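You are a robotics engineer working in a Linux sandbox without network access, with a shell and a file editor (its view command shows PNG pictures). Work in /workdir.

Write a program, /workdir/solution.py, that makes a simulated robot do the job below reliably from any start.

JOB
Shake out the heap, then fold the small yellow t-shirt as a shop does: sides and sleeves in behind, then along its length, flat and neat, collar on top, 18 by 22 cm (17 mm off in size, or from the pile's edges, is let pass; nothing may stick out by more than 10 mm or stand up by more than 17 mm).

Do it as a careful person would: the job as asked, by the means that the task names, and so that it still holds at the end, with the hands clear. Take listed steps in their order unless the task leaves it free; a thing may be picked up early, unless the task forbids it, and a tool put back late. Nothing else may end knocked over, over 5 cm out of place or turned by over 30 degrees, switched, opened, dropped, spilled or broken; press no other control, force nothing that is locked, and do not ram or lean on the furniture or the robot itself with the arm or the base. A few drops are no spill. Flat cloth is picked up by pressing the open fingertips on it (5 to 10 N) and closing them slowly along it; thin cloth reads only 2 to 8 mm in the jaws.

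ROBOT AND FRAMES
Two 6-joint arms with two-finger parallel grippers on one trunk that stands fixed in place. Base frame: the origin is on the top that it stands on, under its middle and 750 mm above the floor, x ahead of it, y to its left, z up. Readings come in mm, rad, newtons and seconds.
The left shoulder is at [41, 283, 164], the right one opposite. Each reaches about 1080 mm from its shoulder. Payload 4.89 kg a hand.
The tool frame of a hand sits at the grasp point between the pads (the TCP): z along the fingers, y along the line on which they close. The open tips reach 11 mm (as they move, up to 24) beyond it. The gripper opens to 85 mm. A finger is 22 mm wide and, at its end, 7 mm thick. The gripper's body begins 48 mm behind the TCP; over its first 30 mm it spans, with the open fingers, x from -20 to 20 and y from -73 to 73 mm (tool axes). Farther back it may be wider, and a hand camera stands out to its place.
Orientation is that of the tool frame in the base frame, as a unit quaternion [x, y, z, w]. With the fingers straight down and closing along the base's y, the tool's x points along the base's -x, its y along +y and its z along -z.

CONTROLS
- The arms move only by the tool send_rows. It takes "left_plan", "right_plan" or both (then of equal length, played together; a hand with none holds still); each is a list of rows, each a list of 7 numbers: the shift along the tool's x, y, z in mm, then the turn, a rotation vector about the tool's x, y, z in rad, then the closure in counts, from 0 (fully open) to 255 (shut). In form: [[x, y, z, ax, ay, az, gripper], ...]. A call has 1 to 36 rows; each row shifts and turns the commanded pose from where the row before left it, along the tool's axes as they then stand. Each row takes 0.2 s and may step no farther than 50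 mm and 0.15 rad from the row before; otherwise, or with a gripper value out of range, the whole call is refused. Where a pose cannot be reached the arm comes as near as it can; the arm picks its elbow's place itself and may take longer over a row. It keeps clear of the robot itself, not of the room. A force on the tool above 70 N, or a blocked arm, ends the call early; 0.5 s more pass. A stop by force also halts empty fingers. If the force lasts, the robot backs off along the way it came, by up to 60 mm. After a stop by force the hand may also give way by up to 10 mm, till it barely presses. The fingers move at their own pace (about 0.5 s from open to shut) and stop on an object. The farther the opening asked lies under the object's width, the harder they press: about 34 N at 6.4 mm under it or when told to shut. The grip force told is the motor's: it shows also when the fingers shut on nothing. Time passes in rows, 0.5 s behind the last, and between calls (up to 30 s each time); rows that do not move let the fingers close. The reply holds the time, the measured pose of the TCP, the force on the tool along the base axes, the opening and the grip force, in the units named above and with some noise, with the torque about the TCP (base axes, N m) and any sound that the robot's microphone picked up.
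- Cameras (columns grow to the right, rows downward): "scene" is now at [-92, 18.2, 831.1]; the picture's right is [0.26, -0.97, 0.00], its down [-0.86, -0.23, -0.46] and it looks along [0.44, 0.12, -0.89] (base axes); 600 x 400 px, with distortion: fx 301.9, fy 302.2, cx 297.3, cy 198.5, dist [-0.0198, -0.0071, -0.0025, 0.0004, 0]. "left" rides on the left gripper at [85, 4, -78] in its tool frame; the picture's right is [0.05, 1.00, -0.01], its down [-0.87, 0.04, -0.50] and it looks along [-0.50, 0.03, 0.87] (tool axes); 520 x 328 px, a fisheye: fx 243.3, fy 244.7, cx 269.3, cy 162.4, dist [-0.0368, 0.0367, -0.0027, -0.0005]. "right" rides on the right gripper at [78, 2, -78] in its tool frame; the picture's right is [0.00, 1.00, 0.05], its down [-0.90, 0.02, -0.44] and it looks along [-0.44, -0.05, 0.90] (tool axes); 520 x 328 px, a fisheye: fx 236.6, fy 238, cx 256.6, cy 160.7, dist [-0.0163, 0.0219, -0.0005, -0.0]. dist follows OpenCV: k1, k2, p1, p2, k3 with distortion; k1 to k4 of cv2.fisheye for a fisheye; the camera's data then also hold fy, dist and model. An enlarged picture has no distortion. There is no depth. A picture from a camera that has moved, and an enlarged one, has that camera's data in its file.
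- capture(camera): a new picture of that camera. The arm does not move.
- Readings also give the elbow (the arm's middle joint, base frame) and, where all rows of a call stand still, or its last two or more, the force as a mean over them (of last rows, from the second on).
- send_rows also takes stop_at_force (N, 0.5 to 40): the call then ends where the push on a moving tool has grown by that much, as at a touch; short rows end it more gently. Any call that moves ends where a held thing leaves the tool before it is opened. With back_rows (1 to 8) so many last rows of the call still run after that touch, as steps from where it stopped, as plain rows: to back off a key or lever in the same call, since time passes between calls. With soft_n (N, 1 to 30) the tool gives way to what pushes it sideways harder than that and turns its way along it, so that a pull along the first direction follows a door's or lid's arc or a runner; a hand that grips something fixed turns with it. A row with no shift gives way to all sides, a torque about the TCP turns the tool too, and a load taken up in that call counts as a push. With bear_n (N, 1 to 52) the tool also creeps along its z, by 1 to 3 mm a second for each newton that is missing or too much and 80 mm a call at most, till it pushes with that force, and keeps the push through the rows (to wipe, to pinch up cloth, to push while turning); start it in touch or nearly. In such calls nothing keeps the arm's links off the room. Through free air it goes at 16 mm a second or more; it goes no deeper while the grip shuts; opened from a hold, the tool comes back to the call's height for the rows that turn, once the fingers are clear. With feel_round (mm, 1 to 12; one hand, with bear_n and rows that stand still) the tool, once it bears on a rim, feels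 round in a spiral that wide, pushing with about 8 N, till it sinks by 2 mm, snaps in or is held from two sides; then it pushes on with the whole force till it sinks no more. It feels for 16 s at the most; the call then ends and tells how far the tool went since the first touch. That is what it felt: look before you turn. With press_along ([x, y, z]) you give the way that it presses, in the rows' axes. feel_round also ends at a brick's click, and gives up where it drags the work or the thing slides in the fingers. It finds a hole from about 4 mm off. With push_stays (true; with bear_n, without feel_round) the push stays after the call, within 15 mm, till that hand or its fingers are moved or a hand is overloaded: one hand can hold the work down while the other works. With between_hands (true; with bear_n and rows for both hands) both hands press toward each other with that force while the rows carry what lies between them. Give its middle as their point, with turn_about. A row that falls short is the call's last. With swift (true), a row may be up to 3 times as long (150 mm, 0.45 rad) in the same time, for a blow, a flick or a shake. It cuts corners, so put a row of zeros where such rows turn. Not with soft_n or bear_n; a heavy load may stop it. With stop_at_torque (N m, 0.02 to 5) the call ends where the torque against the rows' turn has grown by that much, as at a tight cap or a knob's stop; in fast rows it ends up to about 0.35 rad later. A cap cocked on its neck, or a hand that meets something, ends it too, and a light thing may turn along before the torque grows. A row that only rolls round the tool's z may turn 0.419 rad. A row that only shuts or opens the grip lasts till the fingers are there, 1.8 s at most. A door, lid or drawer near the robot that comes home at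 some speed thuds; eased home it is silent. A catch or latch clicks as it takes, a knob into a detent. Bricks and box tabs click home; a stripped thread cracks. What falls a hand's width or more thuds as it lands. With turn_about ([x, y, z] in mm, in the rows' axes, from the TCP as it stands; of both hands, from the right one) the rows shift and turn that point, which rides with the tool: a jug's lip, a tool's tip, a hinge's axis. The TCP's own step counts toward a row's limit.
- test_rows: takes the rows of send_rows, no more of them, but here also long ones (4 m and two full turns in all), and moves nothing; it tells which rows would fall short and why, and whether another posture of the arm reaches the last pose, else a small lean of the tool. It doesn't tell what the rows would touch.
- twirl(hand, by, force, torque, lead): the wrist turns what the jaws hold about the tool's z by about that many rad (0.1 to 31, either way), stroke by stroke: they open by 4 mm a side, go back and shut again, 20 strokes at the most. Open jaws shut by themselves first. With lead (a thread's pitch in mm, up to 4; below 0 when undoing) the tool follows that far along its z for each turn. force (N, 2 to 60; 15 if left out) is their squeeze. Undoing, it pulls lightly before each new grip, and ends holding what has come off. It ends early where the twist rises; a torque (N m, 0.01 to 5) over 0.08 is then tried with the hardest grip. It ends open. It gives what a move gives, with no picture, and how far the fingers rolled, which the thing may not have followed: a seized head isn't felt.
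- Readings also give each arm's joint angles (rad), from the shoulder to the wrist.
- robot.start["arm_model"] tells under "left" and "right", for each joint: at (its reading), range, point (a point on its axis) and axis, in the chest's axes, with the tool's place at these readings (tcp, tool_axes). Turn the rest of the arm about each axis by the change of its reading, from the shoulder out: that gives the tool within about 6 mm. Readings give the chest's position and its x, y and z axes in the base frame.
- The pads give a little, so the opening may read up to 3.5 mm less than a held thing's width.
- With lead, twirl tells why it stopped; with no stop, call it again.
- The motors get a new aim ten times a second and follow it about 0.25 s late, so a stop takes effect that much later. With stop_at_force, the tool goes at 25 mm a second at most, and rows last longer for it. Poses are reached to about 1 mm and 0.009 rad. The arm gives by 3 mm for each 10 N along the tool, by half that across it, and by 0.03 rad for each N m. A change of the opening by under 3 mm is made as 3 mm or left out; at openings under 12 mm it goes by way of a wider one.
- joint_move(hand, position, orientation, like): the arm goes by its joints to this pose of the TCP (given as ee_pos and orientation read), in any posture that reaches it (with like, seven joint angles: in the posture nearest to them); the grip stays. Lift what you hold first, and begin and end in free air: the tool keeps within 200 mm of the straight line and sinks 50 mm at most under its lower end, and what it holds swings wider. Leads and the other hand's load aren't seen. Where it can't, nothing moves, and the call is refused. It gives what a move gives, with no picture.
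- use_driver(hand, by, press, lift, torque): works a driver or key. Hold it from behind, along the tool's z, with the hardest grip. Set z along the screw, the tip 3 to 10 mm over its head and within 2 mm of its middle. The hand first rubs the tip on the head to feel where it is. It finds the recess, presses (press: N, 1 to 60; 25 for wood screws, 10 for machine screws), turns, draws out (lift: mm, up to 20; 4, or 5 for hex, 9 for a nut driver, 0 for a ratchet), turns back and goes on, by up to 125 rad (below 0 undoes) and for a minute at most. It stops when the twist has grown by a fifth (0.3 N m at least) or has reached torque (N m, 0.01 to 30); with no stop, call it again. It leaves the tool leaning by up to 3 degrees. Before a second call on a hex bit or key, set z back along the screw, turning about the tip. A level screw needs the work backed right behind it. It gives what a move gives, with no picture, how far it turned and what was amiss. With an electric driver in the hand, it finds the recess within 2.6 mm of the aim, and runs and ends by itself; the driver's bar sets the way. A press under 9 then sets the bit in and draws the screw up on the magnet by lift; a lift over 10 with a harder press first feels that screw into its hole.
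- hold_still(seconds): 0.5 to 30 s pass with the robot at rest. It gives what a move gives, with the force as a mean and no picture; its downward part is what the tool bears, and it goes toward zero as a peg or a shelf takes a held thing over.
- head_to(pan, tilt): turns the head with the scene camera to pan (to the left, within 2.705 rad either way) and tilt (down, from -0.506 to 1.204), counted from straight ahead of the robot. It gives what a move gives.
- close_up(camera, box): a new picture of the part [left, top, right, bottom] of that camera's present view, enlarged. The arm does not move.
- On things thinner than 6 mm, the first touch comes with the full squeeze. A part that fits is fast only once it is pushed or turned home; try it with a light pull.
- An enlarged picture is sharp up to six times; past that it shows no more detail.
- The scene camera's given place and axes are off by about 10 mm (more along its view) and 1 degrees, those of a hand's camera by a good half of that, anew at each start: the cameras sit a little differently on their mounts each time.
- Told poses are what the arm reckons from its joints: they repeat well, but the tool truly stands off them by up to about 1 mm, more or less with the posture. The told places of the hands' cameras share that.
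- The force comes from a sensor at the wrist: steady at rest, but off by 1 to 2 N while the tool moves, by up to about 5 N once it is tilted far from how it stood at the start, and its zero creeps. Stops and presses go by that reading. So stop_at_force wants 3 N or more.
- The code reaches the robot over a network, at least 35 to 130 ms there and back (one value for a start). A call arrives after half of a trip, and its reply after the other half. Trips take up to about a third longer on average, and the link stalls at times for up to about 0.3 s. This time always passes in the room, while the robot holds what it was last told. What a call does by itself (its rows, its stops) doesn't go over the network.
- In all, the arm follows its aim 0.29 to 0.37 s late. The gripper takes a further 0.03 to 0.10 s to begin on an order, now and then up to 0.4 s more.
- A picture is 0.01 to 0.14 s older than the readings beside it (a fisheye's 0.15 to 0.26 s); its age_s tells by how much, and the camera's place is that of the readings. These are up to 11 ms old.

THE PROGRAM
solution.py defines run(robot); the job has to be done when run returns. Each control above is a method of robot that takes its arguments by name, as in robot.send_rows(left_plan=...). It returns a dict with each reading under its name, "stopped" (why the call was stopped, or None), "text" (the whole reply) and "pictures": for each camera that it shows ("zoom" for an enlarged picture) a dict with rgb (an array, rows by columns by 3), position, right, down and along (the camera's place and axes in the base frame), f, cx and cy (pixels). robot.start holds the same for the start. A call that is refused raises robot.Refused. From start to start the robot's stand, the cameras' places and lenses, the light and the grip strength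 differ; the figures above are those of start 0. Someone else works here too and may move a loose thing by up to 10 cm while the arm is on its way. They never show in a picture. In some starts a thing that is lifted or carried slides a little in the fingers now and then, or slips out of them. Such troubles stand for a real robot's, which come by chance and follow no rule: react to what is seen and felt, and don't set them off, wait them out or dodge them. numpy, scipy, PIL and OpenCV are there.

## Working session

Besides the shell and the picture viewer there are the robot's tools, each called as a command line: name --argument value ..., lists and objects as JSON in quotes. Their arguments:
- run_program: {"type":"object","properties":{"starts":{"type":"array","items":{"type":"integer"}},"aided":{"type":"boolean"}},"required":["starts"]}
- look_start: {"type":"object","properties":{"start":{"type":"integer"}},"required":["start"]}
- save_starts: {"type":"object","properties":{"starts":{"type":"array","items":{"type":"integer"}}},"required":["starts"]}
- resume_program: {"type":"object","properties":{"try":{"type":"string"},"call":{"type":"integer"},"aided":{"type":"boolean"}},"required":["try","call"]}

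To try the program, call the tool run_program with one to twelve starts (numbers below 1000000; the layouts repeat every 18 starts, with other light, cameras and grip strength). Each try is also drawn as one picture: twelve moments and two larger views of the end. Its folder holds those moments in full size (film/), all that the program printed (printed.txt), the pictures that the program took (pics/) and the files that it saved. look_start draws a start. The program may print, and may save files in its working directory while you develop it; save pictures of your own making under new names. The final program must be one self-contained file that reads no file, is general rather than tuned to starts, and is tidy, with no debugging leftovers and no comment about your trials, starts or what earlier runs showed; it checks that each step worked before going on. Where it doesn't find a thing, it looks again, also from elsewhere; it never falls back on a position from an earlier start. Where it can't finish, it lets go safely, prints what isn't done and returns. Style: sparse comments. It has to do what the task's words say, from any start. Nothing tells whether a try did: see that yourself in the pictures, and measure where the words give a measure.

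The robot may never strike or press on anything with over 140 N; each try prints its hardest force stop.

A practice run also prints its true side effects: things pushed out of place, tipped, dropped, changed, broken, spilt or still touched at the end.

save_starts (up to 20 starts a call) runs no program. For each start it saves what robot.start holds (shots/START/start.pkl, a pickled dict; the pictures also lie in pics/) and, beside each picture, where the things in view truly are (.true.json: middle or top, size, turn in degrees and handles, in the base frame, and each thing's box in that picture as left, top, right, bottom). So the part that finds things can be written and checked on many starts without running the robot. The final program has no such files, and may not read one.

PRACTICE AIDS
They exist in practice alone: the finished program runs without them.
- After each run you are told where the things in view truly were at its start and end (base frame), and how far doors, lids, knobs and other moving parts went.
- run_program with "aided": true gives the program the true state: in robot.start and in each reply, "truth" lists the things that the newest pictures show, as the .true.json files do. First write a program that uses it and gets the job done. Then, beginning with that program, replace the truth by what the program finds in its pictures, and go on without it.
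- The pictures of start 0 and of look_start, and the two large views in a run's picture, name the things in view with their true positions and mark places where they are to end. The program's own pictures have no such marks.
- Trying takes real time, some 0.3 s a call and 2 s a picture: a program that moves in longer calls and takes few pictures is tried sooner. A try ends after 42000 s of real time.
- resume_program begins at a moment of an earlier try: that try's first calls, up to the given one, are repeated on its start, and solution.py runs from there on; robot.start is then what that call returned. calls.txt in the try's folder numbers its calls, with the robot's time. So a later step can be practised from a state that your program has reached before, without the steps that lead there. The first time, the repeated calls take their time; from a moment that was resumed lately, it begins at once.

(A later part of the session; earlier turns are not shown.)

```bash
cd /workdir && cat dev/b_shirt.py dev/c_bench.py
```

```text
# ---------------------------------------------------------------- the shirt's outline

# Half of the flat pattern in mm: across from the middle, and up from the hem.
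HALF = np.array([(152, 0), (153, 125), (154, 250), (190, 234), (241, 313), (130, 379), (51, 424)], float)
PATTERN = np.vstack([HALF, [(0, 409)], HALF[::-1] * (-1, 1), [(0, 0)]])
HEM, WAIST, ARMPIT, CUFF_LOW, CUFF_TOP, SHOULDER, NECK = range(7)
NAPE = 7
PATTERN_MIDDLE = np.array([0.0, 215.0])
PRINT_AT = np.array([0.0, 250.0])
STEP = 8.0


def vertex(part, side):
    return part if side > 0 else 2 * NAPE - part


def turned(points, angle):
    c, s = np.cos(angle), np.sin(angle)
    return points @ np.array([[c, s], [-s, c]])


def area_of(polygon):
    return cv2.contourArea(polygon.astype(np.float32), True)


def normals_of(ring, span=1):
    along = np.roll(ring, -span, 0) - np.roll(ring, span, 0)
    return along[:, ::-1] * (1, -1) / np.maximum(norm(along), 1e-9)[:, None]


def edge_weights():
    """Rows that mix the pattern's vertices into evenly spaced points of its edge."""
    run = np.r_[0, np.cumsum(norm(np.roll(PATTERN, -1, 0) - PATTERN))]
    marks = np.arange(STEP / 2, run[-1], STEP)
    return np.stack([np.interp(marks, run, np.r_[column, column[0]]) for column in np.eye(len(PATTERN))], 1)


def stiffness():
    """Inverse covariance of the vertices' shifts: the body warps smoothly, the sleeves more freely."""
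    apart = norm(PATTERN[:, None] - PATTERN)
    cuff = (np.abs(PATTERN[:, 0]) > 170).astype(float)
    spread = (30 ** 2 * np.exp(-(apart / 450) ** 2) + 7 ** 2 * np.exp(-(apart / 130) ** 2)
              + 14 ** 2 * np.outer(cuff, cuff) * (apart < 150) + np.diag(4 ** 2 + 9 ** 2 * cuff))
    return np.kron(np.linalg.inv(spread), np.eye(2))


EDGE = edge_weights()
STIFFNESS = stiffness()


class Sight:
    """The shirt as it lies in one picture."""

    def __init__(self, grid, rgb, mask):
        self.grid, self.rgb, self.mask = grid, rgb, mask
        self.depth = grid.depth(mask)
        ring = ndimage.gaussian_filter1d(grid.outline(mask), 1.0, axis=0, mode="wrap")
        ring = spaced(ring if area_of(ring) > 0 else ring[::-1], STEP / 2)
        self.normals = normals_of(ring, 2)
        self.ring = ring + self.normals * grid.cell / 2
        self.middle = grid.xy[mask].mean(0)
        self.cover = mask.sum() * grid.cell ** 2 / area_of(PATTERN)
        patch = find_print(rgb, mask, 120 / grid.cell ** 2)
        self.print = grid.xy[patch].mean(0) if patch.any() else None

    def inside(self, points):
        return self.grid.sample(self.depth, points)

    def nearest(self, point, depth):
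        """The closest place that lies so deep within the outline."""
        places = self.grid.xy[np.abs(self.depth - min(depth, self.depth.max())) < 0.6 * self.grid.cell]
        return places[norm(places - point).argmin()]

    def creases(self):
        """Long straight stretches of the outline, as (point, inward normal)."""
        found = []
        for angle in np.radians(np.arange(0, 360, 2)):
            out = heading(angle)
            reach = self.ring @ out
            on = (reach > reach.max() - 22) & (self.normals @ out > 0.9)
            if on.sum() * STEP / 2 > 90:
                level = np.median(reach[on])
                found.append((np.exp(-((reach[on] - level) / 6) ** 2).sum(), angle, level))
        kept = []
        for _, angle, level in sorted(found, reverse=True):
            if all(abs(wrap(angle - other)) > 0.4 for other, _ in kept):
                kept.append((angle, level))
        return [(heading(angle) * (level + 3), -heading(angle)) for angle, level in kept[:4]]


def mirrored(points, vectors, crease):
    """Folds what lies beyond the crease back over it."""
    if crease is None:
        return points, vectors, np.zeros(points.shape[:-1], bool)
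    origin, inward = crease
    depth = (points - origin) @ inward
    over = depth < 0
    return (points - 2 * (depth * over)[..., None] * inward,
            vectors - 2 * ((vectors @ inward) * over)[..., None] * inward, over)


class Fit:
    """The pattern, flat or folded once, bent to match an outline."""

    def __init__(self, sight, place, angle, crease):
        self.sight, self.angle, self.crease = sight, angle, crease
        self.rigid = turned(PATTERN - PATTERN_MIDDLE, angle) + place
        self.flat = self.rigid.copy()
        ring, normals = sight.ring[::2], sight.normals[::2]
        on_crease = np.zeros(len(ring), bool)
        if crease is not None:
            on_crease = ((ring - crease[0]) @ crease[1] < 16) & (normals @ crease[1] < -0.75)
        seen = np.hstack([ring, 22 * normals])
        for slack in (30, 22, 16, 12, 10):
            self.bend(seen[~on_crease], slack)
        points, outward, _ = self.edge()
        marks = np.hstack([points, 22 * outward])
        misses = cKDTree(marks).query(seen)[0]
        polygon = self.flat.astype(np.float32)
        for i in np.flatnonzero(on_crease):
            misses[i] = min(misses[i], 4 + max(0, -cv2.pointPolygonTest(polygon, tuple(ring[i]), True)))
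        shift = (self.flat - self.rigid).ravel()
        self.matched = cKDTree(seen).query(marks)[0] < 14
        self.misfit = (STEP * (1 - np.exp(-(misses / 15) ** 2)).sum()
                       + STEP * np.clip((-sight.inside(points) - 4) / 12, 0, 2).sum() + 4 * shift @ STIFFNESS @ shift)
        if sight.print is not None:
            expected = mirrored(turned(PRINT_AT - PATTERN_MIDDLE, angle) + place, np.zeros(2), crease)[0]
            self.misfit += 3 * np.clip(norm(expected - sight.print) - 35, 0, 100)

    def edge(self):
        points = EDGE @ self.flat
        return mirrored(points, normals_of(points), self.crease)

    def bend(self, seen, slack):
        points, outward, _ = self.edge()
        apart, index = cKDTree(np.hstack([points, 22 * outward])).query(seen)
        errors = ((seen[:, :2] - points[index]) * outward[index]).sum(1)
        weights = np.exp(-(apart / (1.5 * slack)) ** 2)
        depth = self.sight.inside(points)
        off = np.flatnonzero(depth < -3)
        index, errors = np.r_[index, off], np.r_[errors, depth[off]]
        weights = np.r_[weights, np.exp(-(depth[off] / (2.5 * slack)) ** 2)] / 8 ** 2
        J = (EDGE[index][:, :, None] * normals_of(EDGE @ self.flat)[index][:, None]).reshape(len(index), -1)
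        shift = (self.flat - self.rigid).ravel()
        step = np.linalg.solve((J.T * weights) @ J + STIFFNESS, (J.T * weights) @ errors - STIFFNESS @ shift)
        self.flat = self.flat + step.reshape(-1, 2)

    def unfolded(self, spot):
        """Where a spot near the pattern's edge would lie without the crease."""
        mix = EDGE[norm(EDGE @ PATTERN - spot).argmin()]
        return mix @ self.flat + turned(spot - mix @ PATTERN, self.angle)

    def point(self, spot):
        return mirrored(self.unfolded(spot), np.zeros(2), self.crease)[0]

    def face_up(self, spots):
        """Whether these spots lie in one sheet with the print that is seen."""
        if self.sight.print is None or self.crease is None:
            return self.sight.print is not None
        depths = (np.array([self.unfolded(spot) for spot in (*spots, PRINT_AT)]) - self.crease[0]) @ self.crease[1]
        return depths.min() > 25 or depths.max() < -25

    def shows(self, spot, radius):
        """The share of the pattern's edge round that spot which is seen in the outline."""
        return self.matched[norm(EDGE @ PATTERN - spot) < radius].mean()

    def single(self, spot):
        """Whether no other part of the shirt lies on or under that spot, a folded tip aside."""
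        if self.crease is None:
            return True
        point = self.unfolded(spot)
        twin = point - 2 * ((point - self.crease[0]) @ self.crease[1]) * self.crease[1]
        return norm(twin - point) < 50 or cv2.pointPolygonTest(self.flat.astype(np.float32), tuple(twin), True) < -22


def rough_poses(sight, crease, count=6):
    """Promising (place, angle) of the pattern, by sliding its edge over the outline unfolded at the crease."""
    cell, bins, span, pad = 8.0, 24, 34, 36
    steps = np.arange(-span - pad, span + pad + 1) * cell
    places = sight.middle + np.stack(np.meshgrid(steps, steps, indexing="ij"), -1)
    usable = np.ones(len(sight.ring), bool)
    if crease is not None:
        usable = ((sight.ring - crease[0]) @ crease[1] > 16) | (sight.normals @ crease[1] > -0.75)
    folded = mirrored(places, places, crease)[0]
    apart, index = cKDTree(sight.ring[usable]).query(folded, distance_upper_bound=50)
    facing = mirrored(places, np.vstack([sight.normals[usable], (0, 0)])[index], crease)[1]
    outside = np.clip((-sight.inside(folded) - 12) / 25, 0, 1.5)
    maps = [(np.exp(-(apart / 16) ** 2) * np.maximum(facing @ heading(2 * np.pi * b / bins), 0) ** 4
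             - outside).astype(np.float32) for b in range(bins)]
    edge = (EDGE @ PATTERN - PATTERN_MIDDLE)[::2]
    angles = np.radians(np.arange(0, 360, 6))
    scores = np.zeros((len(angles), 2 * span + 1, 2 * span + 1), np.float32)
    for score, angle in zip(scores, angles):
        points = turned(edge, angle)
        outward = normals_of(points)
        which = np.round(np.arctan2(outward[:, 1], outward[:, 0]) * bins / (2 * np.pi)).astype(int) % bins
        for (i, j), b in zip(np.round(points / cell).astype(int) + pad, which):
            score += maps[b][i:i + 2 * span + 1, j:j + 2 * span + 1]
    scores -= 100 * mirrored(places, places, crease)[2][pad:-pad, pad:-pad]
    peaks = np.argwhere(scores == ndimage.maximum_filter(scores, (5, 9, 9), mode=("wrap", "nearest", "nearest")))
    peaks = peaks[np.argsort(-scores[tuple(peaks.T)])[:count]]
    return [(places[i + pad, j + pad], angles[a]) for a, i, j in peaks]


def best_fit(sight, creases):
    fits = [Fit(sight, place, angle, crease) for crease in creases for place, angle in rough_poses(sight, crease)]
    return min(fits, key=lambda fit: fit.misfit + 40 * (fit.crease is not None))


# ---------------------------------------------------------------- the work place

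HEAD_TILT = 1.0
TRAVEL = 380.0
PRESS = 6.0
HELD = 1.2


class Grip:
    """A pinch that ends at `spot`; the open fingers stand `offset` from it, tilted about their closing line."""

    def __init__(self, spot, yaw, opening=40.0, offset=None, lean=(0.0, 0.0), tilt=0.0):
        self.spot, self.yaw, self.opening, self.lean, self.tilt = np.asarray(spot, float), yaw, opening, lean, tilt
        self.offset = 5 * heading(yaw) if offset is None else offset

    @classmethod
    def at_edge(cls, edge, outward, bite, slant=0.0):
        """The inner finger stays put `bite` within the edge while the outer one sweeps the edge up to it."""
        opening = bite + 9
        return cls(edge - bite * outward, angle_of(perp(outward)), opening, outward * (opening / 2 - 2), -slant * outward)

    def facing(self, yaw, tilt):
        return Grip(self.spot, yaw, self.opening, self.offset, self.lean, tilt)

    def shut(self, z):
        return pose(self.spot, z + 11 * abs(np.sin(self.tilt)), self.yaw, self.lean + self.tilt * heading(self.yaw))

    def way(self, table):
        low = 1.5 + norm(self.lean) * self.opening / 2
        return [moved(self.shut(table), self.offset, up, self.opening, seconds) for up, seconds in ((120, 0), (20, 0), (low, 0.3))]


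def retreat(now, opening=28.0):
    """Opens, draws back along the fingers and rises."""
    back, up = -unit(now[LEAN]) * np.sin(norm(now[LEAN])), np.cos(norm(now[LEAN]))
    loose = moved(now, 3 * back, 4 + abs(back @ perp(heading(now[YAW]))) * opening / 2, opening, 0.3)
    clear = moved(loose, 45 * back, 45 * up, seconds=0.3)
    return [loose, moved(loose, 4 * back, 4 * up, seconds=0.3), clear, pose(clear, clear[2] + 80, now[YAW], opening=opening)]


def with_retreat(ways):
    return {h: way + retreat(way[-1])[2:] for h, way in ways.items()}


class Bench:
    """The table, the camera over it, and the basic things that the hands do there."""

    def __init__(self, robot):
        self.robot = robot
        self.rig = Rig(robot)
        self.grid = Grid(2.0, (-120.0, 860.0), (-600.0, 600.0))
        self.correction = np.zeros(6)
        self.z = 0.0
        self.camera = self.tone = self.top = self.brink = self.clear = self.free = None
        self.rest = {h: pose((410, SIDE[h] * 190), 340, -SIDE[h] * 0.8, opening=36) for h in HANDS}
        self.aside = {h: pose((420, SIDE[h] * 430), 340, -SIDE[h] * 0.8, opening=36) for h in HANDS}

    def corrected(self, pic, correction=None):
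        correction = self.correction if correction is None else correction
        turn = Rot.from_rotvec(correction[:3])
        axes = {name: turn.apply(pic[name]) for name in ("right", "down", "along")}
        return {**pic, **axes, "position": pic["position"] + correction[3:]}

    def overview(self):
        self.camera = self.corrected(self.robot.capture(camera="scene")["pictures"]["scene"])
        return self.camera

    def enlarged(self, points, margin):
        uv = project(self.camera, points).reshape(-1, 2)
        height, width = self.camera["rgb"].shape[:2]
        low = np.clip(uv.min(0) - margin, 0, (width - 20, height - 20))
        high = np.clip(uv.max(0) + margin, low + 20, (width, height))
        reply = self.robot.close_up(camera="scene", box=[int(v) for v in (*low, *high)])
        note_truth(reply)  #D
        return self.corrected(reply["pictures"]["zoom"])

    def map_table(self, pic):
        polygon, self.tone = find_table(pic, self.z)
        self.top = self.grid.fill(polygon)
        self.brink = self.grid.depth(self.top)
        xy = self.grid.xy
        clear = norm(xy) > 60
        free = self.top & ~((xy[..., 0] < 90) & (np.abs(xy[..., 1]) < 35))
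        for h, arm in self.rig.arm.items():
            clear &= np.abs(xy - arm.base[:2]).max(-1) > 100
            _, middles, radii = arm.posture(self.rest[h][None])
            for middle, radius in zip(middles[0], radii):
                gain = (pic["position"][2] - self.z) / max(pic["position"][2] - middle[2], 1)
                if gain < 2:
                    shadow = pic["position"] + gain * (middle - pic["position"])
                    free &= norm(xy - shadow[:2]) > gain * radius
        self.clear, self.free = self.grid.depth(clear), self.grid.depth(free & clear)

    def on_table(self, spot):
        return self.grid.sample(self.brink, spot) > 12

    def survey(self):
        """Finds the table, its height by touch, and the camera's true place from the fingertips."""
        self.robot.head_to(pan=0.0, tilt=HEAD_TILT)
        self.rig.go({h: [moved(self.rest[h], opening=0)] for h in HANDS}, TRAVEL)
        first = self.overview()
        self.map_table(first)
        marks, heights, tried = [], [], []
        for _ in range(3):
            for lift, wish in ((140, (170, 150)), (45, (500, 260))):
                marks += self.show_fingertips(lift, wish, tried)
            heights += self.touch_table()
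            self.park(opening=0)
            lowest = sorted(heights)[:2]
            if len(marks) >= 3 and len(lowest) == 2 and lowest[1] - lowest[0] < 2.5:
                break
        if not heights:
            raise Setback("the table's top was not felt")
        self.z = float(np.mean([z for z in heights if z < min(heights) + 2.5]))

        def errors(c, used):
            seen = [(project(self.corrected(pic, c), tip) - pixel) * norm(tip - pic["position"]) / pic["f"]
                    for pic, tip, pixel in used]
            return np.concatenate([c[:3] / 0.02, c[3:] / 12, *seen])

        subsets = [used for count in range(max(len(marks) - 2, 0), len(marks) + 1)
                   for used in itertools.combinations(marks, count)]
        fits = [least_squares(errors, np.zeros(6), x_scale=[0.01] * 3 + [10] * 3, args=(used,)) for used in subsets]
        self.correction = min(fits, key=lambda fit: fit.cost - 5 * len(fit.fun)).x
        log("survey", heights, np.round(self.correction, 4).tolist(), errors(self.correction, marks)[6:])  #D
        self.map_table(self.corrected(first))

    def show_fingertips(self, lift, wish, tried):
        pic = self.overview()
        cloth = find_cloth(self.grid.view(pic, self.z), self.tone, self.top)
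        clear = np.minimum(self.free, -self.grid.depth(cloth) - (70 if lift < 100 else 0))
        eye = pic["position"]
        backs = self.grid.xy[::10, ::10][clear[::10, ::10] > 40]
        spots = backs + (eye[:2] - backs) * lift / eye[2]
        ways = {}
        for h in HANDS:
            for spot in spots[np.argsort(norm(spots - np.multiply(wish, (1, SIDE[h]))))][:200]:
                toward = unit(eye[:2] - spot)
                shown = pose(spot, lift, angle_of(-toward), 0.45 * toward)
                way = [moved(shown, up=160 - lift), shown]
                if all(norm(spot - old) > 30 for old in tried) and self.rig.room({**ways, h: way}) > 10:
                    ways[h] = way
                    tried.append(spot)
                    break
        if ways:
            self.rig.go(ways, TRAVEL)
        marks = []
        for h in ways:
            tcp = np.array(self.rig.reading[h + "_ee_pos"])
            turn = Rot.from_quat(self.rig.reading[h + "_orientation"])
            tip = tcp + turn.apply(TIP * UP)
            zoom = self.enlarged(tip, 34)
            offset, match = fingertip_offset(zoom, tcp, turn)
            log("tip", h, tip, offset, match)  #D
            if match > 0.52:
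                marks.append((zoom, tip, project(zoom, tip) + offset))
        return marks

    def touch_table(self):
        rig, heights = self.rig, []
        for h in HANDS:
            if rig.pose[h][2] < 100:
                rig.go({h: [pose(rig.pose[h], 20, rig.pose[h][YAW])]})
                if rig.go({h: [moved(rig.pose[h], up=-45)]}, 12, ramp=0, stop_at_force=4) and rig.pose[h][2] < 15:
                    heights.append(float(rig.pose[h][2]))
        return heights

    def park(self, first=None, opening=36.0):
        """Brings the hands, after the ways `first`, to where they hide nothing."""
        rig = self.rig
        if first is None:
            if all(norm(rig.pose[h][:3] - self.rest[h][:3]) < 5 for h in HANDS):
                return
            first = {h: [pose(p, max(p[2], self.z + 130), p[YAW], opening=p[OPENING])] for h, p in rig.pose.items()}
        start = {h: first[h][-1] for h in HANDS}
        rest = {h: moved(self.rest[h], opening=opening) for h in HANDS}
        options = [{h: [rest[h]] for h in HANDS}]
        options += [{h: [self.aside[h]] * 2 + [rest[h]], OTHER[h]: [start[OTHER[h]]] + [rest[OTHER[h]]] * 2} for h in HANDS]
        ways = max(options, key=lambda ways: min(rig.room(ways, start), 3))
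        rig.go({h: first[h] + ways[h] for h in HANDS}, TRAVEL)

    def look(self, thickness=3.0):
        """Parks the hands and finds the shirt; if it isn't seen, looks again with the arms swung aside."""
        self.park()
        for _ in range(2):
            rough = find_cloth(self.grid.view(self.overview(), self.z), self.tone, self.top)
            if rough.sum() * self.grid.cell ** 2 > 6000:
                ring = self.grid.outline(rough)
                pic = self.enlarged(np.column_stack([ring, np.full(len(ring), self.z)]), 10)
                rgb = self.grid.view(pic, self.z + thickness)
                mask = find_cloth(rgb, self.tone, self.top)
                if mask.sum() > 0.8 * rough.sum():
                    keep(self, pic)  #D
                    return Sight(self.grid, rgb, mask)
            self.rig.go({h: [self.aside[h]] for h in HANDS}, TRAVEL)
        raise Setback("the shirt is not in sight")

    def with_idle(self, ways):
        """Sends a hand that has no way of its own aside."""
        count = len(next(iter(ways.values())))
        return {h: ways.get(h, [self.aside[h]] * count) for h in HANDS}

    def share_out(self, grips, then, tilts=(0.0,)):
        """Gives each grip a hand, a turn and a tilt, so that the way `then(hand, grips by hand)` can follow."""
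        rig, best = self.rig, (0.0, None, None)
        for hands in ([(h,) for h in HANDS] if len(grips) == 1 else [HANDS, HANDS[::-1]]):
            given, choices = dict(zip(hands, grips)), []
            for h, grip in given.items():
                bearing = rig.arm[h].bearing(grip.spot)
                twist = wrap(grip.yaw - bearing, np.pi)
                choices.append([])
                for turn, tilt in itertools.product((twist, twist - np.copysign(np.pi, twist)), tilts):
                    g = grip.facing(bearing + turn, tilt)
                    after = then(h, {**given, h: g})
                    keys = [self.rest[h]] + g.way(self.z)[::2] + after
                    room, *spheres = rig.hull(h, keys + retreat(keys[-1])[2:] * bool(keys[-1][2] < 100))
                    effort = 0.03 * abs(g.yaw - self.rest[h][YAW]) + norm(g.spot - self.rest[h][:2]) / 10000 + 2 * tilt ** 2
                    if room > 0:
                        choices[-1].append((room, effort + 0.3 * abs(tilt), spheres, g, after))
                if not choices[-1]:
                    break
            for chosen in itertools.product(*choices):
                rooms, efforts, hulls, held, ways = zip(*chosen)
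                if 2 + min(*rooms, 20) / 20 - sum(efforts) <= best[0]:
                    continue
                idle = OTHER[hands[0]]
                other = hulls[1] if len(hulls) == 2 else rig.arm[idle].posture(self.aside[idle][None])[1:]
                room = min(*rooms, gap(*hulls[0], *other))
                ease = 2 + min(room, 20) / 20 - sum(efforts)
                if room > 0 and ease > best[0]:
                    best = (ease, dict(zip(hands, held)), dict(zip(hands, ways)))
        return best

    def check_unmoved(self, sight):
        rgb = self.grid.view(self.overview(), self.z + 3)
        yellow = opened((yellowness(rgb) > self.tone + 0.2) & self.top, 2)
        astray = (yellow & (sight.depth < -8) & (sight.depth > -130)).sum() * self.grid.cell ** 2
        log("astray", astray)  #D
        if astray > 400:
            raise Setback("the shirt has been moved")

    def pinch(self, held, sight, by_touch=False, layers=0.0):
        rig = self.rig
        rig.go(self.with_idle({h: g.way(self.z)[:1] for h, g in held.items()}), TRAVEL)
        self.check_unmoved(sight)
        if by_touch:
            rig.go({h: [moved(g.way(self.z)[1], up=15)] for h, g in held.items()}, TRAVEL)
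            rig.go({h: g.way(self.z)[2:] for h, g in held.items()}, 25, ramp=0, stop_at_force=PRESS)
        else:
            rig.go({h: g.way(self.z + layers)[1:] for h, g in held.items()}, TRAVEL)
        status("down")  #D
        shut = [0, 0, 0, 0.2, 0.4, 0.6, 0.8, 1]
        stopped = rig.play({h: [moved(rig.pose[h], -s * g.offset, opening=(1 - s) * g.opening) for s in shut]
                            for h, g in held.items()}, bear_n=PRESS)
        status("pinched")  #D
        if stopped:
            raise Setback(stopped)
        self.check_hold(held)

    def check_hold(self, hands):
        for h in hands:
            if self.rig.width(h) < HELD:
                raise Setback(f"the {h} hand holds no cloth")

    def let_go(self, hands, opening=28.0):
        now = self.rig.pose
        self.park({h: retreat(now[h], opening) if h in hands else [now[h]] * 4 for h in HANDS})

    def put_down(self):
        """Lowers whatever is still held onto the table and lets go."""
        rig = self.rig
        holding = [h for h in HANDS if rig.pose[h][OPENING] < 1 and rig.width(h) >= HELD]
        try:
            if holding:
                rig.go({h: [moved(rig.pose[h], up=min(self.z + 90 - rig.pose[h][2], 1))] for h in holding})
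        finally:
            self.let_go(HANDS, 50.0)
```

```bash
cd /workdir && sed -n 1,420p dev/d_job.py
```

```text
# ---------------------------------------------------------------- folding

WIDTH, LENGTH = 180.0, 220.0
ACROSS, UPWARD = np.eye(2)


class Frame:
    """The shirt's own axes on the table: across from its middle line, and up from its hem."""

    def __init__(self, origin, axis):
        self.origin, self.axis = origin, unit(axis)
        self.across = -perp(self.axis)

    @classmethod
    def of(cls, vertices):
        def mean(part):
            return (vertices[vertex(part, 1)] + vertices[vertex(part, -1)]) / 2
        return cls(mean(HEM), mean(NECK) - mean(HEM))

    def to_table(self, points):
        points = np.asarray(points, float)
        return self.origin + points[..., :1] * self.across + points[..., 1:] * self.axis

    def to_shirt(self, points):
        return (points - self.origin) @ np.stack([self.across, self.axis], 1)

    def edge(self, sight, starts, way):
        """Where lines from the starts leave the outline for the last time, all in the shirt's axes."""
        points = np.asarray(starts, float)[:, None] + np.arange(400.0, 0, -1)[:, None] * way
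        last = (sight.inside(self.to_table(points)) > 0).argmax(1)
        return points[np.arange(len(points)), last] + way / 2

    def side(self, sight, side, heights):
        return self.edge(sight, np.outer(heights, UPWARD), side * ACROSS)[:, 0]

    def centred(self, heights, middles):
        slope, offset = np.polyfit(heights, middles, 1)
        return Frame(self.to_table((offset, 0)), self.axis + slope * self.across)


def arc(start, line, outward, table, style, lean, steps):
    """The way of a hand that folds what it holds over the line through `line`."""
    rise, bend, layers = style
    radius = (start[:2] - line) @ outward
    turn = 2 * wrap(angle_of(perp(outward)) - start[YAW], np.pi)
    end = table + layers + 9 * np.sin(lean) + 11 * np.sin(norm(start[LEAN]))
    way = []
    for share in np.arange(1, steps + 1) / steps:
        gone = (2 * radius - bend) * (1 - np.cos(np.pi * share)) / 2
        z = start[2] + share * (end - start[2]) + rise * radius * np.sin(np.pi * share)
        way.append(pose(start[:2] - gone * outward, z, start[YAW] + share * turn,
                        start[LEAN] + share * lean * outward, seconds=2.0 / steps))
    return way


SIDE_FOLD = (0.8, 7.0, 9.0)
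LEANS = (0.7, 0.4, 0.1)
TILTS = (0.0, 0.2, -0.2, 0.4, -0.4)
DEEPER = (0.0, 6.0, -4.0, 12.0)
SIDE_HEIGHTS = np.arange(30.0, 361, 15)


class Folder:
    def __init__(self, bench):
        self.bench, self.rig = bench, bench.rig
        self.frame = None
        self.tries = 0

    def plan(self, grips, line, outward, style, steps):
        z, best = self.bench.z, (0.0, None, None)
        for lean in LEANS:
            loss = 1.5 * (LEANS[0] - lean)
            if best[0] < 2.8 - loss:
                ease, held, ways = self.bench.share_out(
                    grips, lambda h, held: arc(held[h].shut(z + 2), line, outward, z, style, lean, steps), TILTS)
                if held and ease - loss > best[0]:
                    best = (ease - loss, held, ways)
        return best

    def side_plan(self, frame, side, hem, cuff, steps=8, deeper=0.0):
        outward = side * frame.across
        grips = [Grip.at_edge(frame.to_table(edge), outward, bite + deeper) for edge, bite in ((hem, 24), (cuff, 30))]
        return self.plan(grips, frame.origin + outward * (WIDTH / 2 - 3), outward, SIDE_FOLD, steps)

    def length_plan(self, frame, shoulders, line, steps=8, deeper=0.0):
        grips = [Grip.at_edge(edge, frame.axis, VAR["shoulder_bite"] + deeper, 0.08) for edge in frame.to_table(shoulders)]
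        return self.plan(grips, frame.to_table((0, line)), frame.axis, (VAR["rise"], 8.0, 12.0), steps)

    def ease(self, frame, side):
        """How freely the arms could go on folding a shirt that lay there with that side still open."""
        first = self.side_plan(frame, side, (HALF[HEM] + (0, 16)) * (side, 1), HALF[CUFF_TOP] * (side, 1), 2)[0]
        return first and min(first, self.length_plan(frame, [(68, 412), (-68, 412)], 208, 2)[0])

    def carry_out(self, plan, sight, layers=0.0):
        _, held, ways = plan
        self.tries += 1
        if not held:
            self.tries = len(DEEPER)
            raise Setback("the fold is out of reach")
        show(sight, None, [g.spot for g in held.values()] + [w[-1][:2] for w in ways.values()], "fold %.1f %s" % (norm(ways["left"][-1][LEAN]), [g.tilt for g in held.values()]))  #D
        self.bench.pinch(held, sight, layers=layers)
        snap(self.bench)  #D
        self.rig.go(ways, 170)
        status("folded")  #D
        snap(self.bench)  #D
        self.bench.check_hold(held)
        self.bench.let_go(held)
        self.tries = 0

    def half_folded(self, fit):
        """The frame and the open side of a shirt that lies flat on its front with one side folded in, else None."""
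        if fit is None or fit.crease is None or fit.sight.print is not None:
            return None
        sight, frame = fit.sight, Frame.of(fit.flat)
        if abs(fit.crease[1] @ frame.across) < 0.98:
            return None
        side = np.sign(fit.crease[1] @ frame.across)
        frame = frame.centred(SIDE_HEIGHTS, frame.side(sight, -side, SIDE_HEIGHTS) + side * WIDTH / 2)
        crease = -side * frame.side(sight, -side, SIDE_HEIGHTS) - WIDTH / 2
        body = side * frame.side(sight, side, SIDE_HEIGHTS[SIDE_HEIGHTS < 200])
        hem = frame.edge(sight, [(side * x, 100) for x in range(-75, 130, 15)], -UPWARD)[:, 1]
        reach, top = (frame.to_shirt(sight.ring) * (side, 1)).max(0)
        log("half", fit.misfit, "crease", crease.astype(int), "body", body.astype(int), "hem", hem.astype(int), reach, top)  #D
        if np.abs(crease).max() < 14 and abs(body.mean() - HALF[WAIST, 0]) < 22 and np.ptp(body) < 25 and np.ptp(hem) < 40 and reach - body[-1] > 60:
            return frame, side
        return None

    def fold_side(self, sight, frame, side):
        ring = frame.to_shirt(sight.ring) * (side, 1)
        reach = ring[:, 0].max()
        cuff = (side * reach, ring[ring[:, 0] > reach - 25, 1].mean())
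        width = frame.side(sight, side, [35])[0]
        hem = frame.edge(sight, [(width - side * 18, 100)], -UPWARD)[0, 1] + 16
        self.frame = frame
        self.carry_out(self.side_plan(frame, side, (frame.side(sight, side, [hem])[0], hem), cuff, deeper=DEEPER[self.tries]), sight)

    def strip(self, sight):
        """The frame of a shirt that has both sides folded in evenly, else None."""
        frame = Frame(sight.middle - 210 * self.frame.axis, self.frame.axis)
        for _ in range(2):
            sides = np.array([frame.side(sight, s, SIDE_HEIGHTS) for s in (1, -1)])
            frame = frame.centred(SIDE_HEIGHTS, sides.mean(0))
        hem = frame.edge(sight, [(x, 100) for x in range(-75, 76, 15)], -UPWARD)[:, 1]
        log("strip", *sides.astype(int), hem.astype(int))  #D
        if np.abs(np.abs(sides) - WIDTH / 2).max() < 14 and np.ptp(hem) < 30 and sight.print is None:
            return Frame(frame.to_table((0, np.median(hem))), frame.axis)
        return None

    def fold_length(self, sight, frame):
        if not self.tries: relief_pictures(self.bench, frame.to_table((0, 300)))  #D
        top = frame.to_shirt(sight.ring)[:, 1].max()
        shoulders = frame.edge(sight, [(68, 250), (-68, 250)], UPWARD)
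        log("top", top, shoulders)  #D
        self.frame = frame
        self.carry_out(self.length_plan(frame, shoulders, top / 2 - 3, deeper=DEEPER[self.tries]), sight, 0.5)

    def neat(self, sight):
        frame = self.frame
        p = frame.to_shirt(sight.ring); log("packet", p.min(0), p.max(0))  #D
        show(sight, None, [], "end", [frame.to_table([(-90, 0), (90, 0), (90, 220), (-90, 220)])])  #D
        relief_pictures(self.bench, sight.middle)  #D
        side_views(self.bench, sight.middle)  #D
        pat_test(self.bench, frame, p[:, 1].max())  #D
        return True


# ---------------------------------------------------------------- shaking out

HANG_AT = np.array([300.0, 0.0])
LONGEST = 540.0
DRAG = 30.0
UNKNOWN_BY_ONE = np.array([(-30, -40), (30, -40), (100, 300), (50, 460), (-50, 460), (-100, 300)], float)
BODY = PATTERN[np.abs(PATTERN[:, 0]) < 170]
INSET = 13.0
SPOTS = {"corner": (139, 13), "hem": (90, 13), "cuff": (224, 309), "shoulder": (123, 368), "yoke": (90, 387), "neck": (49, 409)}
# Spots worth holding together, whether on the same side (1) or not (-1), and how good that is.
FOLD_LINE = ("hem", "yoke", 1)
PAIRS = {FOLD_LINE: 5.0, ("corner", "yoke", 1): 3.0, ("corner", "shoulder", 1): 2.7, ("corner", "neck", 1): 2.6,
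         ("corner", "cuff", 1): 1.9, ("corner", "cuff", -1): 1.7, ("cuff", "cuff", -1): 1.3, ("corner", "corner", -1): 1.2,
         ("corner", "neck", -1): 1.1, ("cuff", "neck", -1): 1.0}


class Hold:
    """Cloth carried by one or both hands, on a line that runs from the right hand to the left one."""

    def __init__(self, held, inward):
        self.hands = [h for h in HANDS if h in held]
        spots = [held[h].spot for h in self.hands]
        self.middle = np.mean(spots, 0)
        self.span = norm(spots[0] - spots[-1])
        line = spots[0] - spots[-1] if len(spots) == 2 else perp(inward)
        self.angle = np.pi / 2 + wrap(angle_of(line) - np.pi / 2)
        self.twist = {h: held[h].yaw - self.angle for h in self.hands}
        self.twist = {h: t - wrap(t, np.pi) for h, t in self.twist.items()}

    def ways(self, stages):
        """Stages are (middle, z, angle of the line, lean)."""
        return {h: [pose(middle + SIDE[h] * heading(angle) * self.span / 2, z, angle + self.twist[h], lean)
                    for middle, z, angle, lean in stages] for h in self.hands}


def hanging(points, spots):
    """Points of the pattern as (toward the first spot, down from the fingertips) when it is pinched up at two spots."""
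    along, middle = unit(spots[0] - spots[1]), spots.mean(0)
    below = perp(along) * np.sign(perp(along) @ (PATTERN_MIDDLE - middle))
    return (points - middle) @ np.stack([along, below], 1) - (0, 12)


def hanging_shape(spots, span, pattern=PATTERN):
    if span == 0:
        return UNKNOWN_BY_ONE
    if spots is None:
        drop = np.clip(650 - 0.7 * span, 280, 440)
        points = np.array([(190, 0.6 * drop), (110, drop), (-110, drop), (-190, 0.6 * drop)])
    else:
        points = hanging(pattern, spots)
        points[:, 1] = np.abs(points[:, 1])
    points = np.vstack([points, (span / 2 + INSET, -25), (-span / 2 - INSET, -25)])
    return cv2.convexHull(points.astype(np.float32))[:, 0].astype(float)


class Spreader:
    """Lifts the shirt by the best places in sight, shakes it and lays it out again."""

    def __init__(self, bench, folder):
        self.bench, self.rig, self.folder = bench, bench.rig, folder
        self.last_spots = []
        self.history = []

    def known_holds(self, fit):
        """(worth, name, grips, their places in the pattern)."""
        holds = []
        for (name, worth), side in itertools.product(PAIRS.items(), (1, -1)):
            spots = np.array([SPOTS[name[0]], SPOTS[name[1]]], float) * [(side, 1), (side * name[2], 1)]
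            points = [fit.point(spot) for spot in spots]
            if not all(fit.single(spot) and abs(fit.sight.inside(p) - INSET) < 25 for spot, p in zip(spots, points)):
                continue
            shown = min(fit.shows(spot, 40) for spot in spots)
            if name == FOLD_LINE and not (fit.face_up(spots) and shown > 0.85 and fit.shows(HALF[HEM] * (side, 1), 80) > 0.8):
                continue
            holds.append((worth + 1.5 * shown - 0.5 - fit.misfit / 300, name, self.tip_grips(fit.sight, *points), spots))
        return holds

    @staticmethod
    def tip_grips(sight, *tips):
        spots = [sight.nearest(tip, INSET) for tip in tips]
        along = spots[0] - (spots[1] if len(spots) == 2 else sight.middle)
        return [Grip(spot, angle_of(along)) for spot in spots]

    def tips(self, sight):
        """Corners that stick out of the outline, with how sharply they do."""
        ring = sight.ring
        sharp = ((2 * ring - np.roll(ring, 10, 0) - np.roll(ring, -10, 0)) * normals_of(ring, 10)).sum(1) / 2
        peaks = np.flatnonzero((sharp == ndimage.maximum_filter1d(sharp, 17, mode="wrap")) & (sharp > 8))
        return [(ring[i], sharp[i], sight.normals[i]) for i in peaks
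                if self.bench.grid.sample(self.bench.free, sight.nearest(ring[i], INSET)) > -30]

    def blind_holds(self, sight):
        tips, holds = self.tips(sight), []
        for (a, sharp_a, _), (b, sharp_b, _) in itertools.combinations(tips, 2):
            again = len(self.last_spots) == 2 and all(norm(np.array(self.last_spots) - p).min() < 80 for p in (a, b))
            if norm(a - b) > 390 and not again:
                holds.append((0.3 + (norm(a - b) + 2 * (sharp_a + sharp_b)) / 2000, "ends", self.tip_grips(sight, a, b), None))
        for tip, sharp, outward in tips:
            hidden = max(outward @ unit(tip - self.bench.camera["position"][:2]) - 0.2, 0) * (sight.cover < 0.35)
            again = any(norm(tip - old) < 100 for old in self.last_spots)
            worth = (norm(tip - sight.middle) + 3 * sharp - 120 * hidden - 150 * again) / 2000
            holds.append((worth, "tip", self.tip_grips(sight, tip), None))
        return holds + [(-3.0, "middle", [Grip(sight.nearest(sight.middle, 60), 0.0)], None)]

    def choose(self, sight, fit):
        holds = (self.known_holds(fit) if fit else []) + self.blind_holds(sight)
        holds.sort(key=lambda hold: 0.6 * self.history[-3:].count(hold[1]) * (hold[3] is not None) - hold[0])
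        log("holds", *["%.1f %s;" % (h[0], h[1] if h[3] is None else "-".join(map(str, h[1]))) for h in holds[:5]])  #D
        for _, name, grips, spots in holds:
            if all(self.bench.on_table(g.spot) for g in grips):
                _, held, ways = self.bench.share_out(grips, lambda h, held: self.lift_ways(held, sight, spots)[h], TILTS)
                if held:
                    self.history.append(name)
                    return name, held, ways, spots if spots is None or next(iter(held)) == "left" else spots[::-1]
        raise Setback("no part of the shirt is in reach")

    def step(self, sight, fit):
        """Tells whether the shirt was laid on its front with one side folded in."""
        name, held, ways, spots = self.choose(sight, fit)
        self.last_spots = [g.spot for g in held.values()]
        show(sight, fit, self.last_spots, str(name))  #D
        self.bench.pinch(held, sight, by_touch=sight.cover < 0.55)
        if name == FOLD_LINE: snap(self.bench)  #D
        self.rig.go(ways)
        self.bench.check_hold(held)
        hold = Hold(held, sight.middle - self.last_spots[0])
        hold.middle = self.hang_place()
        if len(held) == 2:
            most = LONGEST if spots is None else norm(spots[0] - spots[1]) + (VAR["extra"] if name == FOLD_LINE else 15)
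            log("span", hold.span, most)  #D
            hold.angle, hold.span = np.pi / 2, self.stretch(most)
            if spots is not None and hold.span < most - 50:
                name, spots = "ends", None
        self.shake(hold)
        ways, folding = None, False
        if spots is None:
            ways = self.plan_lay(hold, spots)
        else:
            on_front = 1 if self.front_in_sight() else -1
            if name == FOLD_LINE:
                ways = self.plan_last_lay(hold, spots, on_front)
                folding = ways is not None
            ways = ways or self.plan_lay(hold, spots, -on_front)
        self.rig.go(ways, 230)
        status("laid")  #D
        if folding: snap(self.bench)  #D
        self.last_spots = [self.rig.pose[h][:2] for h in held]
        self.bench.check_hold(held)
        self.bench.let_go(held)
        return folding

    def hang_place(self):
        line = np.stack([np.arange(220.0, HANG_AT[0] + 60, 10), np.zeros(14)], 1)
        return line[np.minimum(self.bench.grid.sample(self.bench.free, line), 220).argmax()]

    def lift_ways(self, held, sight, spots):
        hold = Hold(held, sight.middle - next(iter(held.values())).spot)
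        z = self.bench.z
        first = {h: pose(g.spot + 0.3 * (sight.middle - hold.middle), z + 150, g.yaw) for h, g in held.items()}
        height = hanging_shape(spots, hold.span)[:, 1].max() + 45
        if len(held) == 2:
            hold.span = max(hold.span - 15, 170) if spots is None else min(norm(spots[0] - spots[1]), hold.span + 10)
        top = hold.ways([(self.hang_place(), z + height, np.pi / 2 if len(held) == 2 else hold.angle, np.zeros(2))])
        return {h: [first[h]] + top[h] for h in held}

    def stretch(self, most):
        """Draws the hands apart, no farther than the cloth lets them; gives the span to go on with."""
        rig, taut = self.rig, None
        spare = most - (rig.pose["left"][1] - rig.pose["right"][1])
        if spare > 4:
            taut = rig.go({h: [moved(rig.pose[h], (0, SIDE[h] * spare / 2))] for h in HANDS}, 25, ramp=0, stop_at_force=3.2)
        status("stretched")  #D
        self.bench.check_hold(HANDS)
        return rig.pose["left"][1] - rig.pose["right"][1] - 15 if taut else most

    def shake(self, hold):
        z = self.rig.pose[hold.hands[0]][2]
        swings = [(0, 0), (60, 0), (-60, 30), (70, -20), (-60, 30), (40, 0), (0, 0)]
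        stages = [(hold.middle + (ahead, 0), z + up, hold.angle, np.zeros(2)) for ahead, up in swings]
        stopped = self.rig.play(hold.ways(stages), swift=True)
        if stopped:
            raise Setback(stopped)
        self.bench.check_hold(hold.hands)

    def front_in_sight(self):
        """Whether the hanging shirt turns its print to the camera."""
        tops = np.array([self.rig.pose[h][:3] for h in HANDS])
        sheet = np.vstack([tops, tops[::-1] - 330 * UP])
        pic = self.bench.enlarged(sheet, 45)
        within = cv2.fillConvexPoly(np.zeros(pic["rgb"].shape[:2], np.uint8), project(pic, sheet).astype(np.int32), 1) > 0
        cloth = find_cloth(pic["rgb"], self.bench.tone, within)
        log("front", find_print(pic["rgb"], cloth & within, 40).sum())  #D
        return find_print(pic["rgb"], cloth & within, 40).any()

    def places(self, hold, shape, needed, signs):
        """Where the cloth could be drawn out, best first, as (worth, the hands' middle at the end, their line, travel).

        The points `needed` must come to lie in the open; `signs` gives the cost of going either way from the hands' line.
        """
        bench, two = self.bench, len(hold.hands) == 2
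        drop = shape[:, 1].max() + DRAG
        hang = np.linspace((shape[:, 0].min(), drop), (shape[:, 0].max(), drop), 12)
        middles = bench.grid.xy[::8, ::8][bench.free[::8, ::8] > 70]
        middles = middles[norm(middles - HANG_AT) < 300]
        options = []
        for turn in np.radians(np.arange(-80, 81, 8) if two else np.arange(-180, 180, 15)):
            for sign, cost in signs.items():
                line = heading(hold.angle + turn)
                travel = sign * perp(line)
                axes = np.array([line, -travel])
                ends = middles - shape.mean(0) @ axes

                def least(field, points):
                    return bench.grid.sample(field, ends[:, None] + points @ axes).min(1)

                clear = np.min([least(bench.free, spaced(needed, 35)), least(bench.clear, spaced(shape, 35)),
                                least(bench.free, spaced(shape, 35)) + 50, least(bench.clear, hang) - 10,
                                least(bench.brink, hang[3:-3]) + 90], 0)
                awkward = cost + (4 * abs(turn) if two else 25 * abs(travel[0]) + 2 * abs(turn))
                worth = np.minimum(clear, 35) - 0.04 * norm(middles - (330, 0)) - awkward
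                order = np.argsort(-worth)
                options += [(worth[i], ends[i], hold.angle + turn, travel) for i in [*order[:8], *order[8:80:4]]]
        return sorted(options, key=lambda option: -option[0])

    def lay_ways(self, hold, drop, end, angle, travel):
        """The ways that draw the cloth out, and how far the hands lean at their end."""
        path = [(drop + DRAG, drop + 30, 0), (drop + DRAG - 8, drop, 0), (0.5 * drop + 12, 0.5 * drop, 0.3),
                (50, 32, 1), (0, 11, 1)]
        for lean in LEANS:
            ways = hold.ways([(end - before * travel, self.bench.z + up, angle, -share * lean * travel) for before, up, share in path])
            if self.rig.room(with_retreat(ways)) > 5:
                return ways, lean
        return None, None

    def plan_lay(self, hold, spots, prefer=0):
        shape = needed = hanging_shape(spots, hold.span)
        if spots is not None:
            needed = hanging_shape(spots, hold.span, BODY)
        signs = {sign: 60 * (sign == -prefer) for sign in (-1, 1)[:len(hold.hands)]}
        for worth, *place in self.places(hold, shape, needed, signs):
            ways, _ = self.lay_ways(hold, shape[:, 1].max(), *place)
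            if ways:
                log("lay", prefer, worth, *place)  #D
                VAR["planned"] = (worth, *place, _, None, None)  #D
                return ways
        raise Setback("there is no room to lay the shirt out")

    def plan_last_lay(self, hold, spots, sign):
        """Lays the shirt where the other folds can follow, if there is such a place."""
        pattern = hanging(PATTERN, spots)
        lying = np.column_stack([pattern[:, 0], np.maximum(pattern[:, 1], -10)])
        best = (-45.0, None)
```

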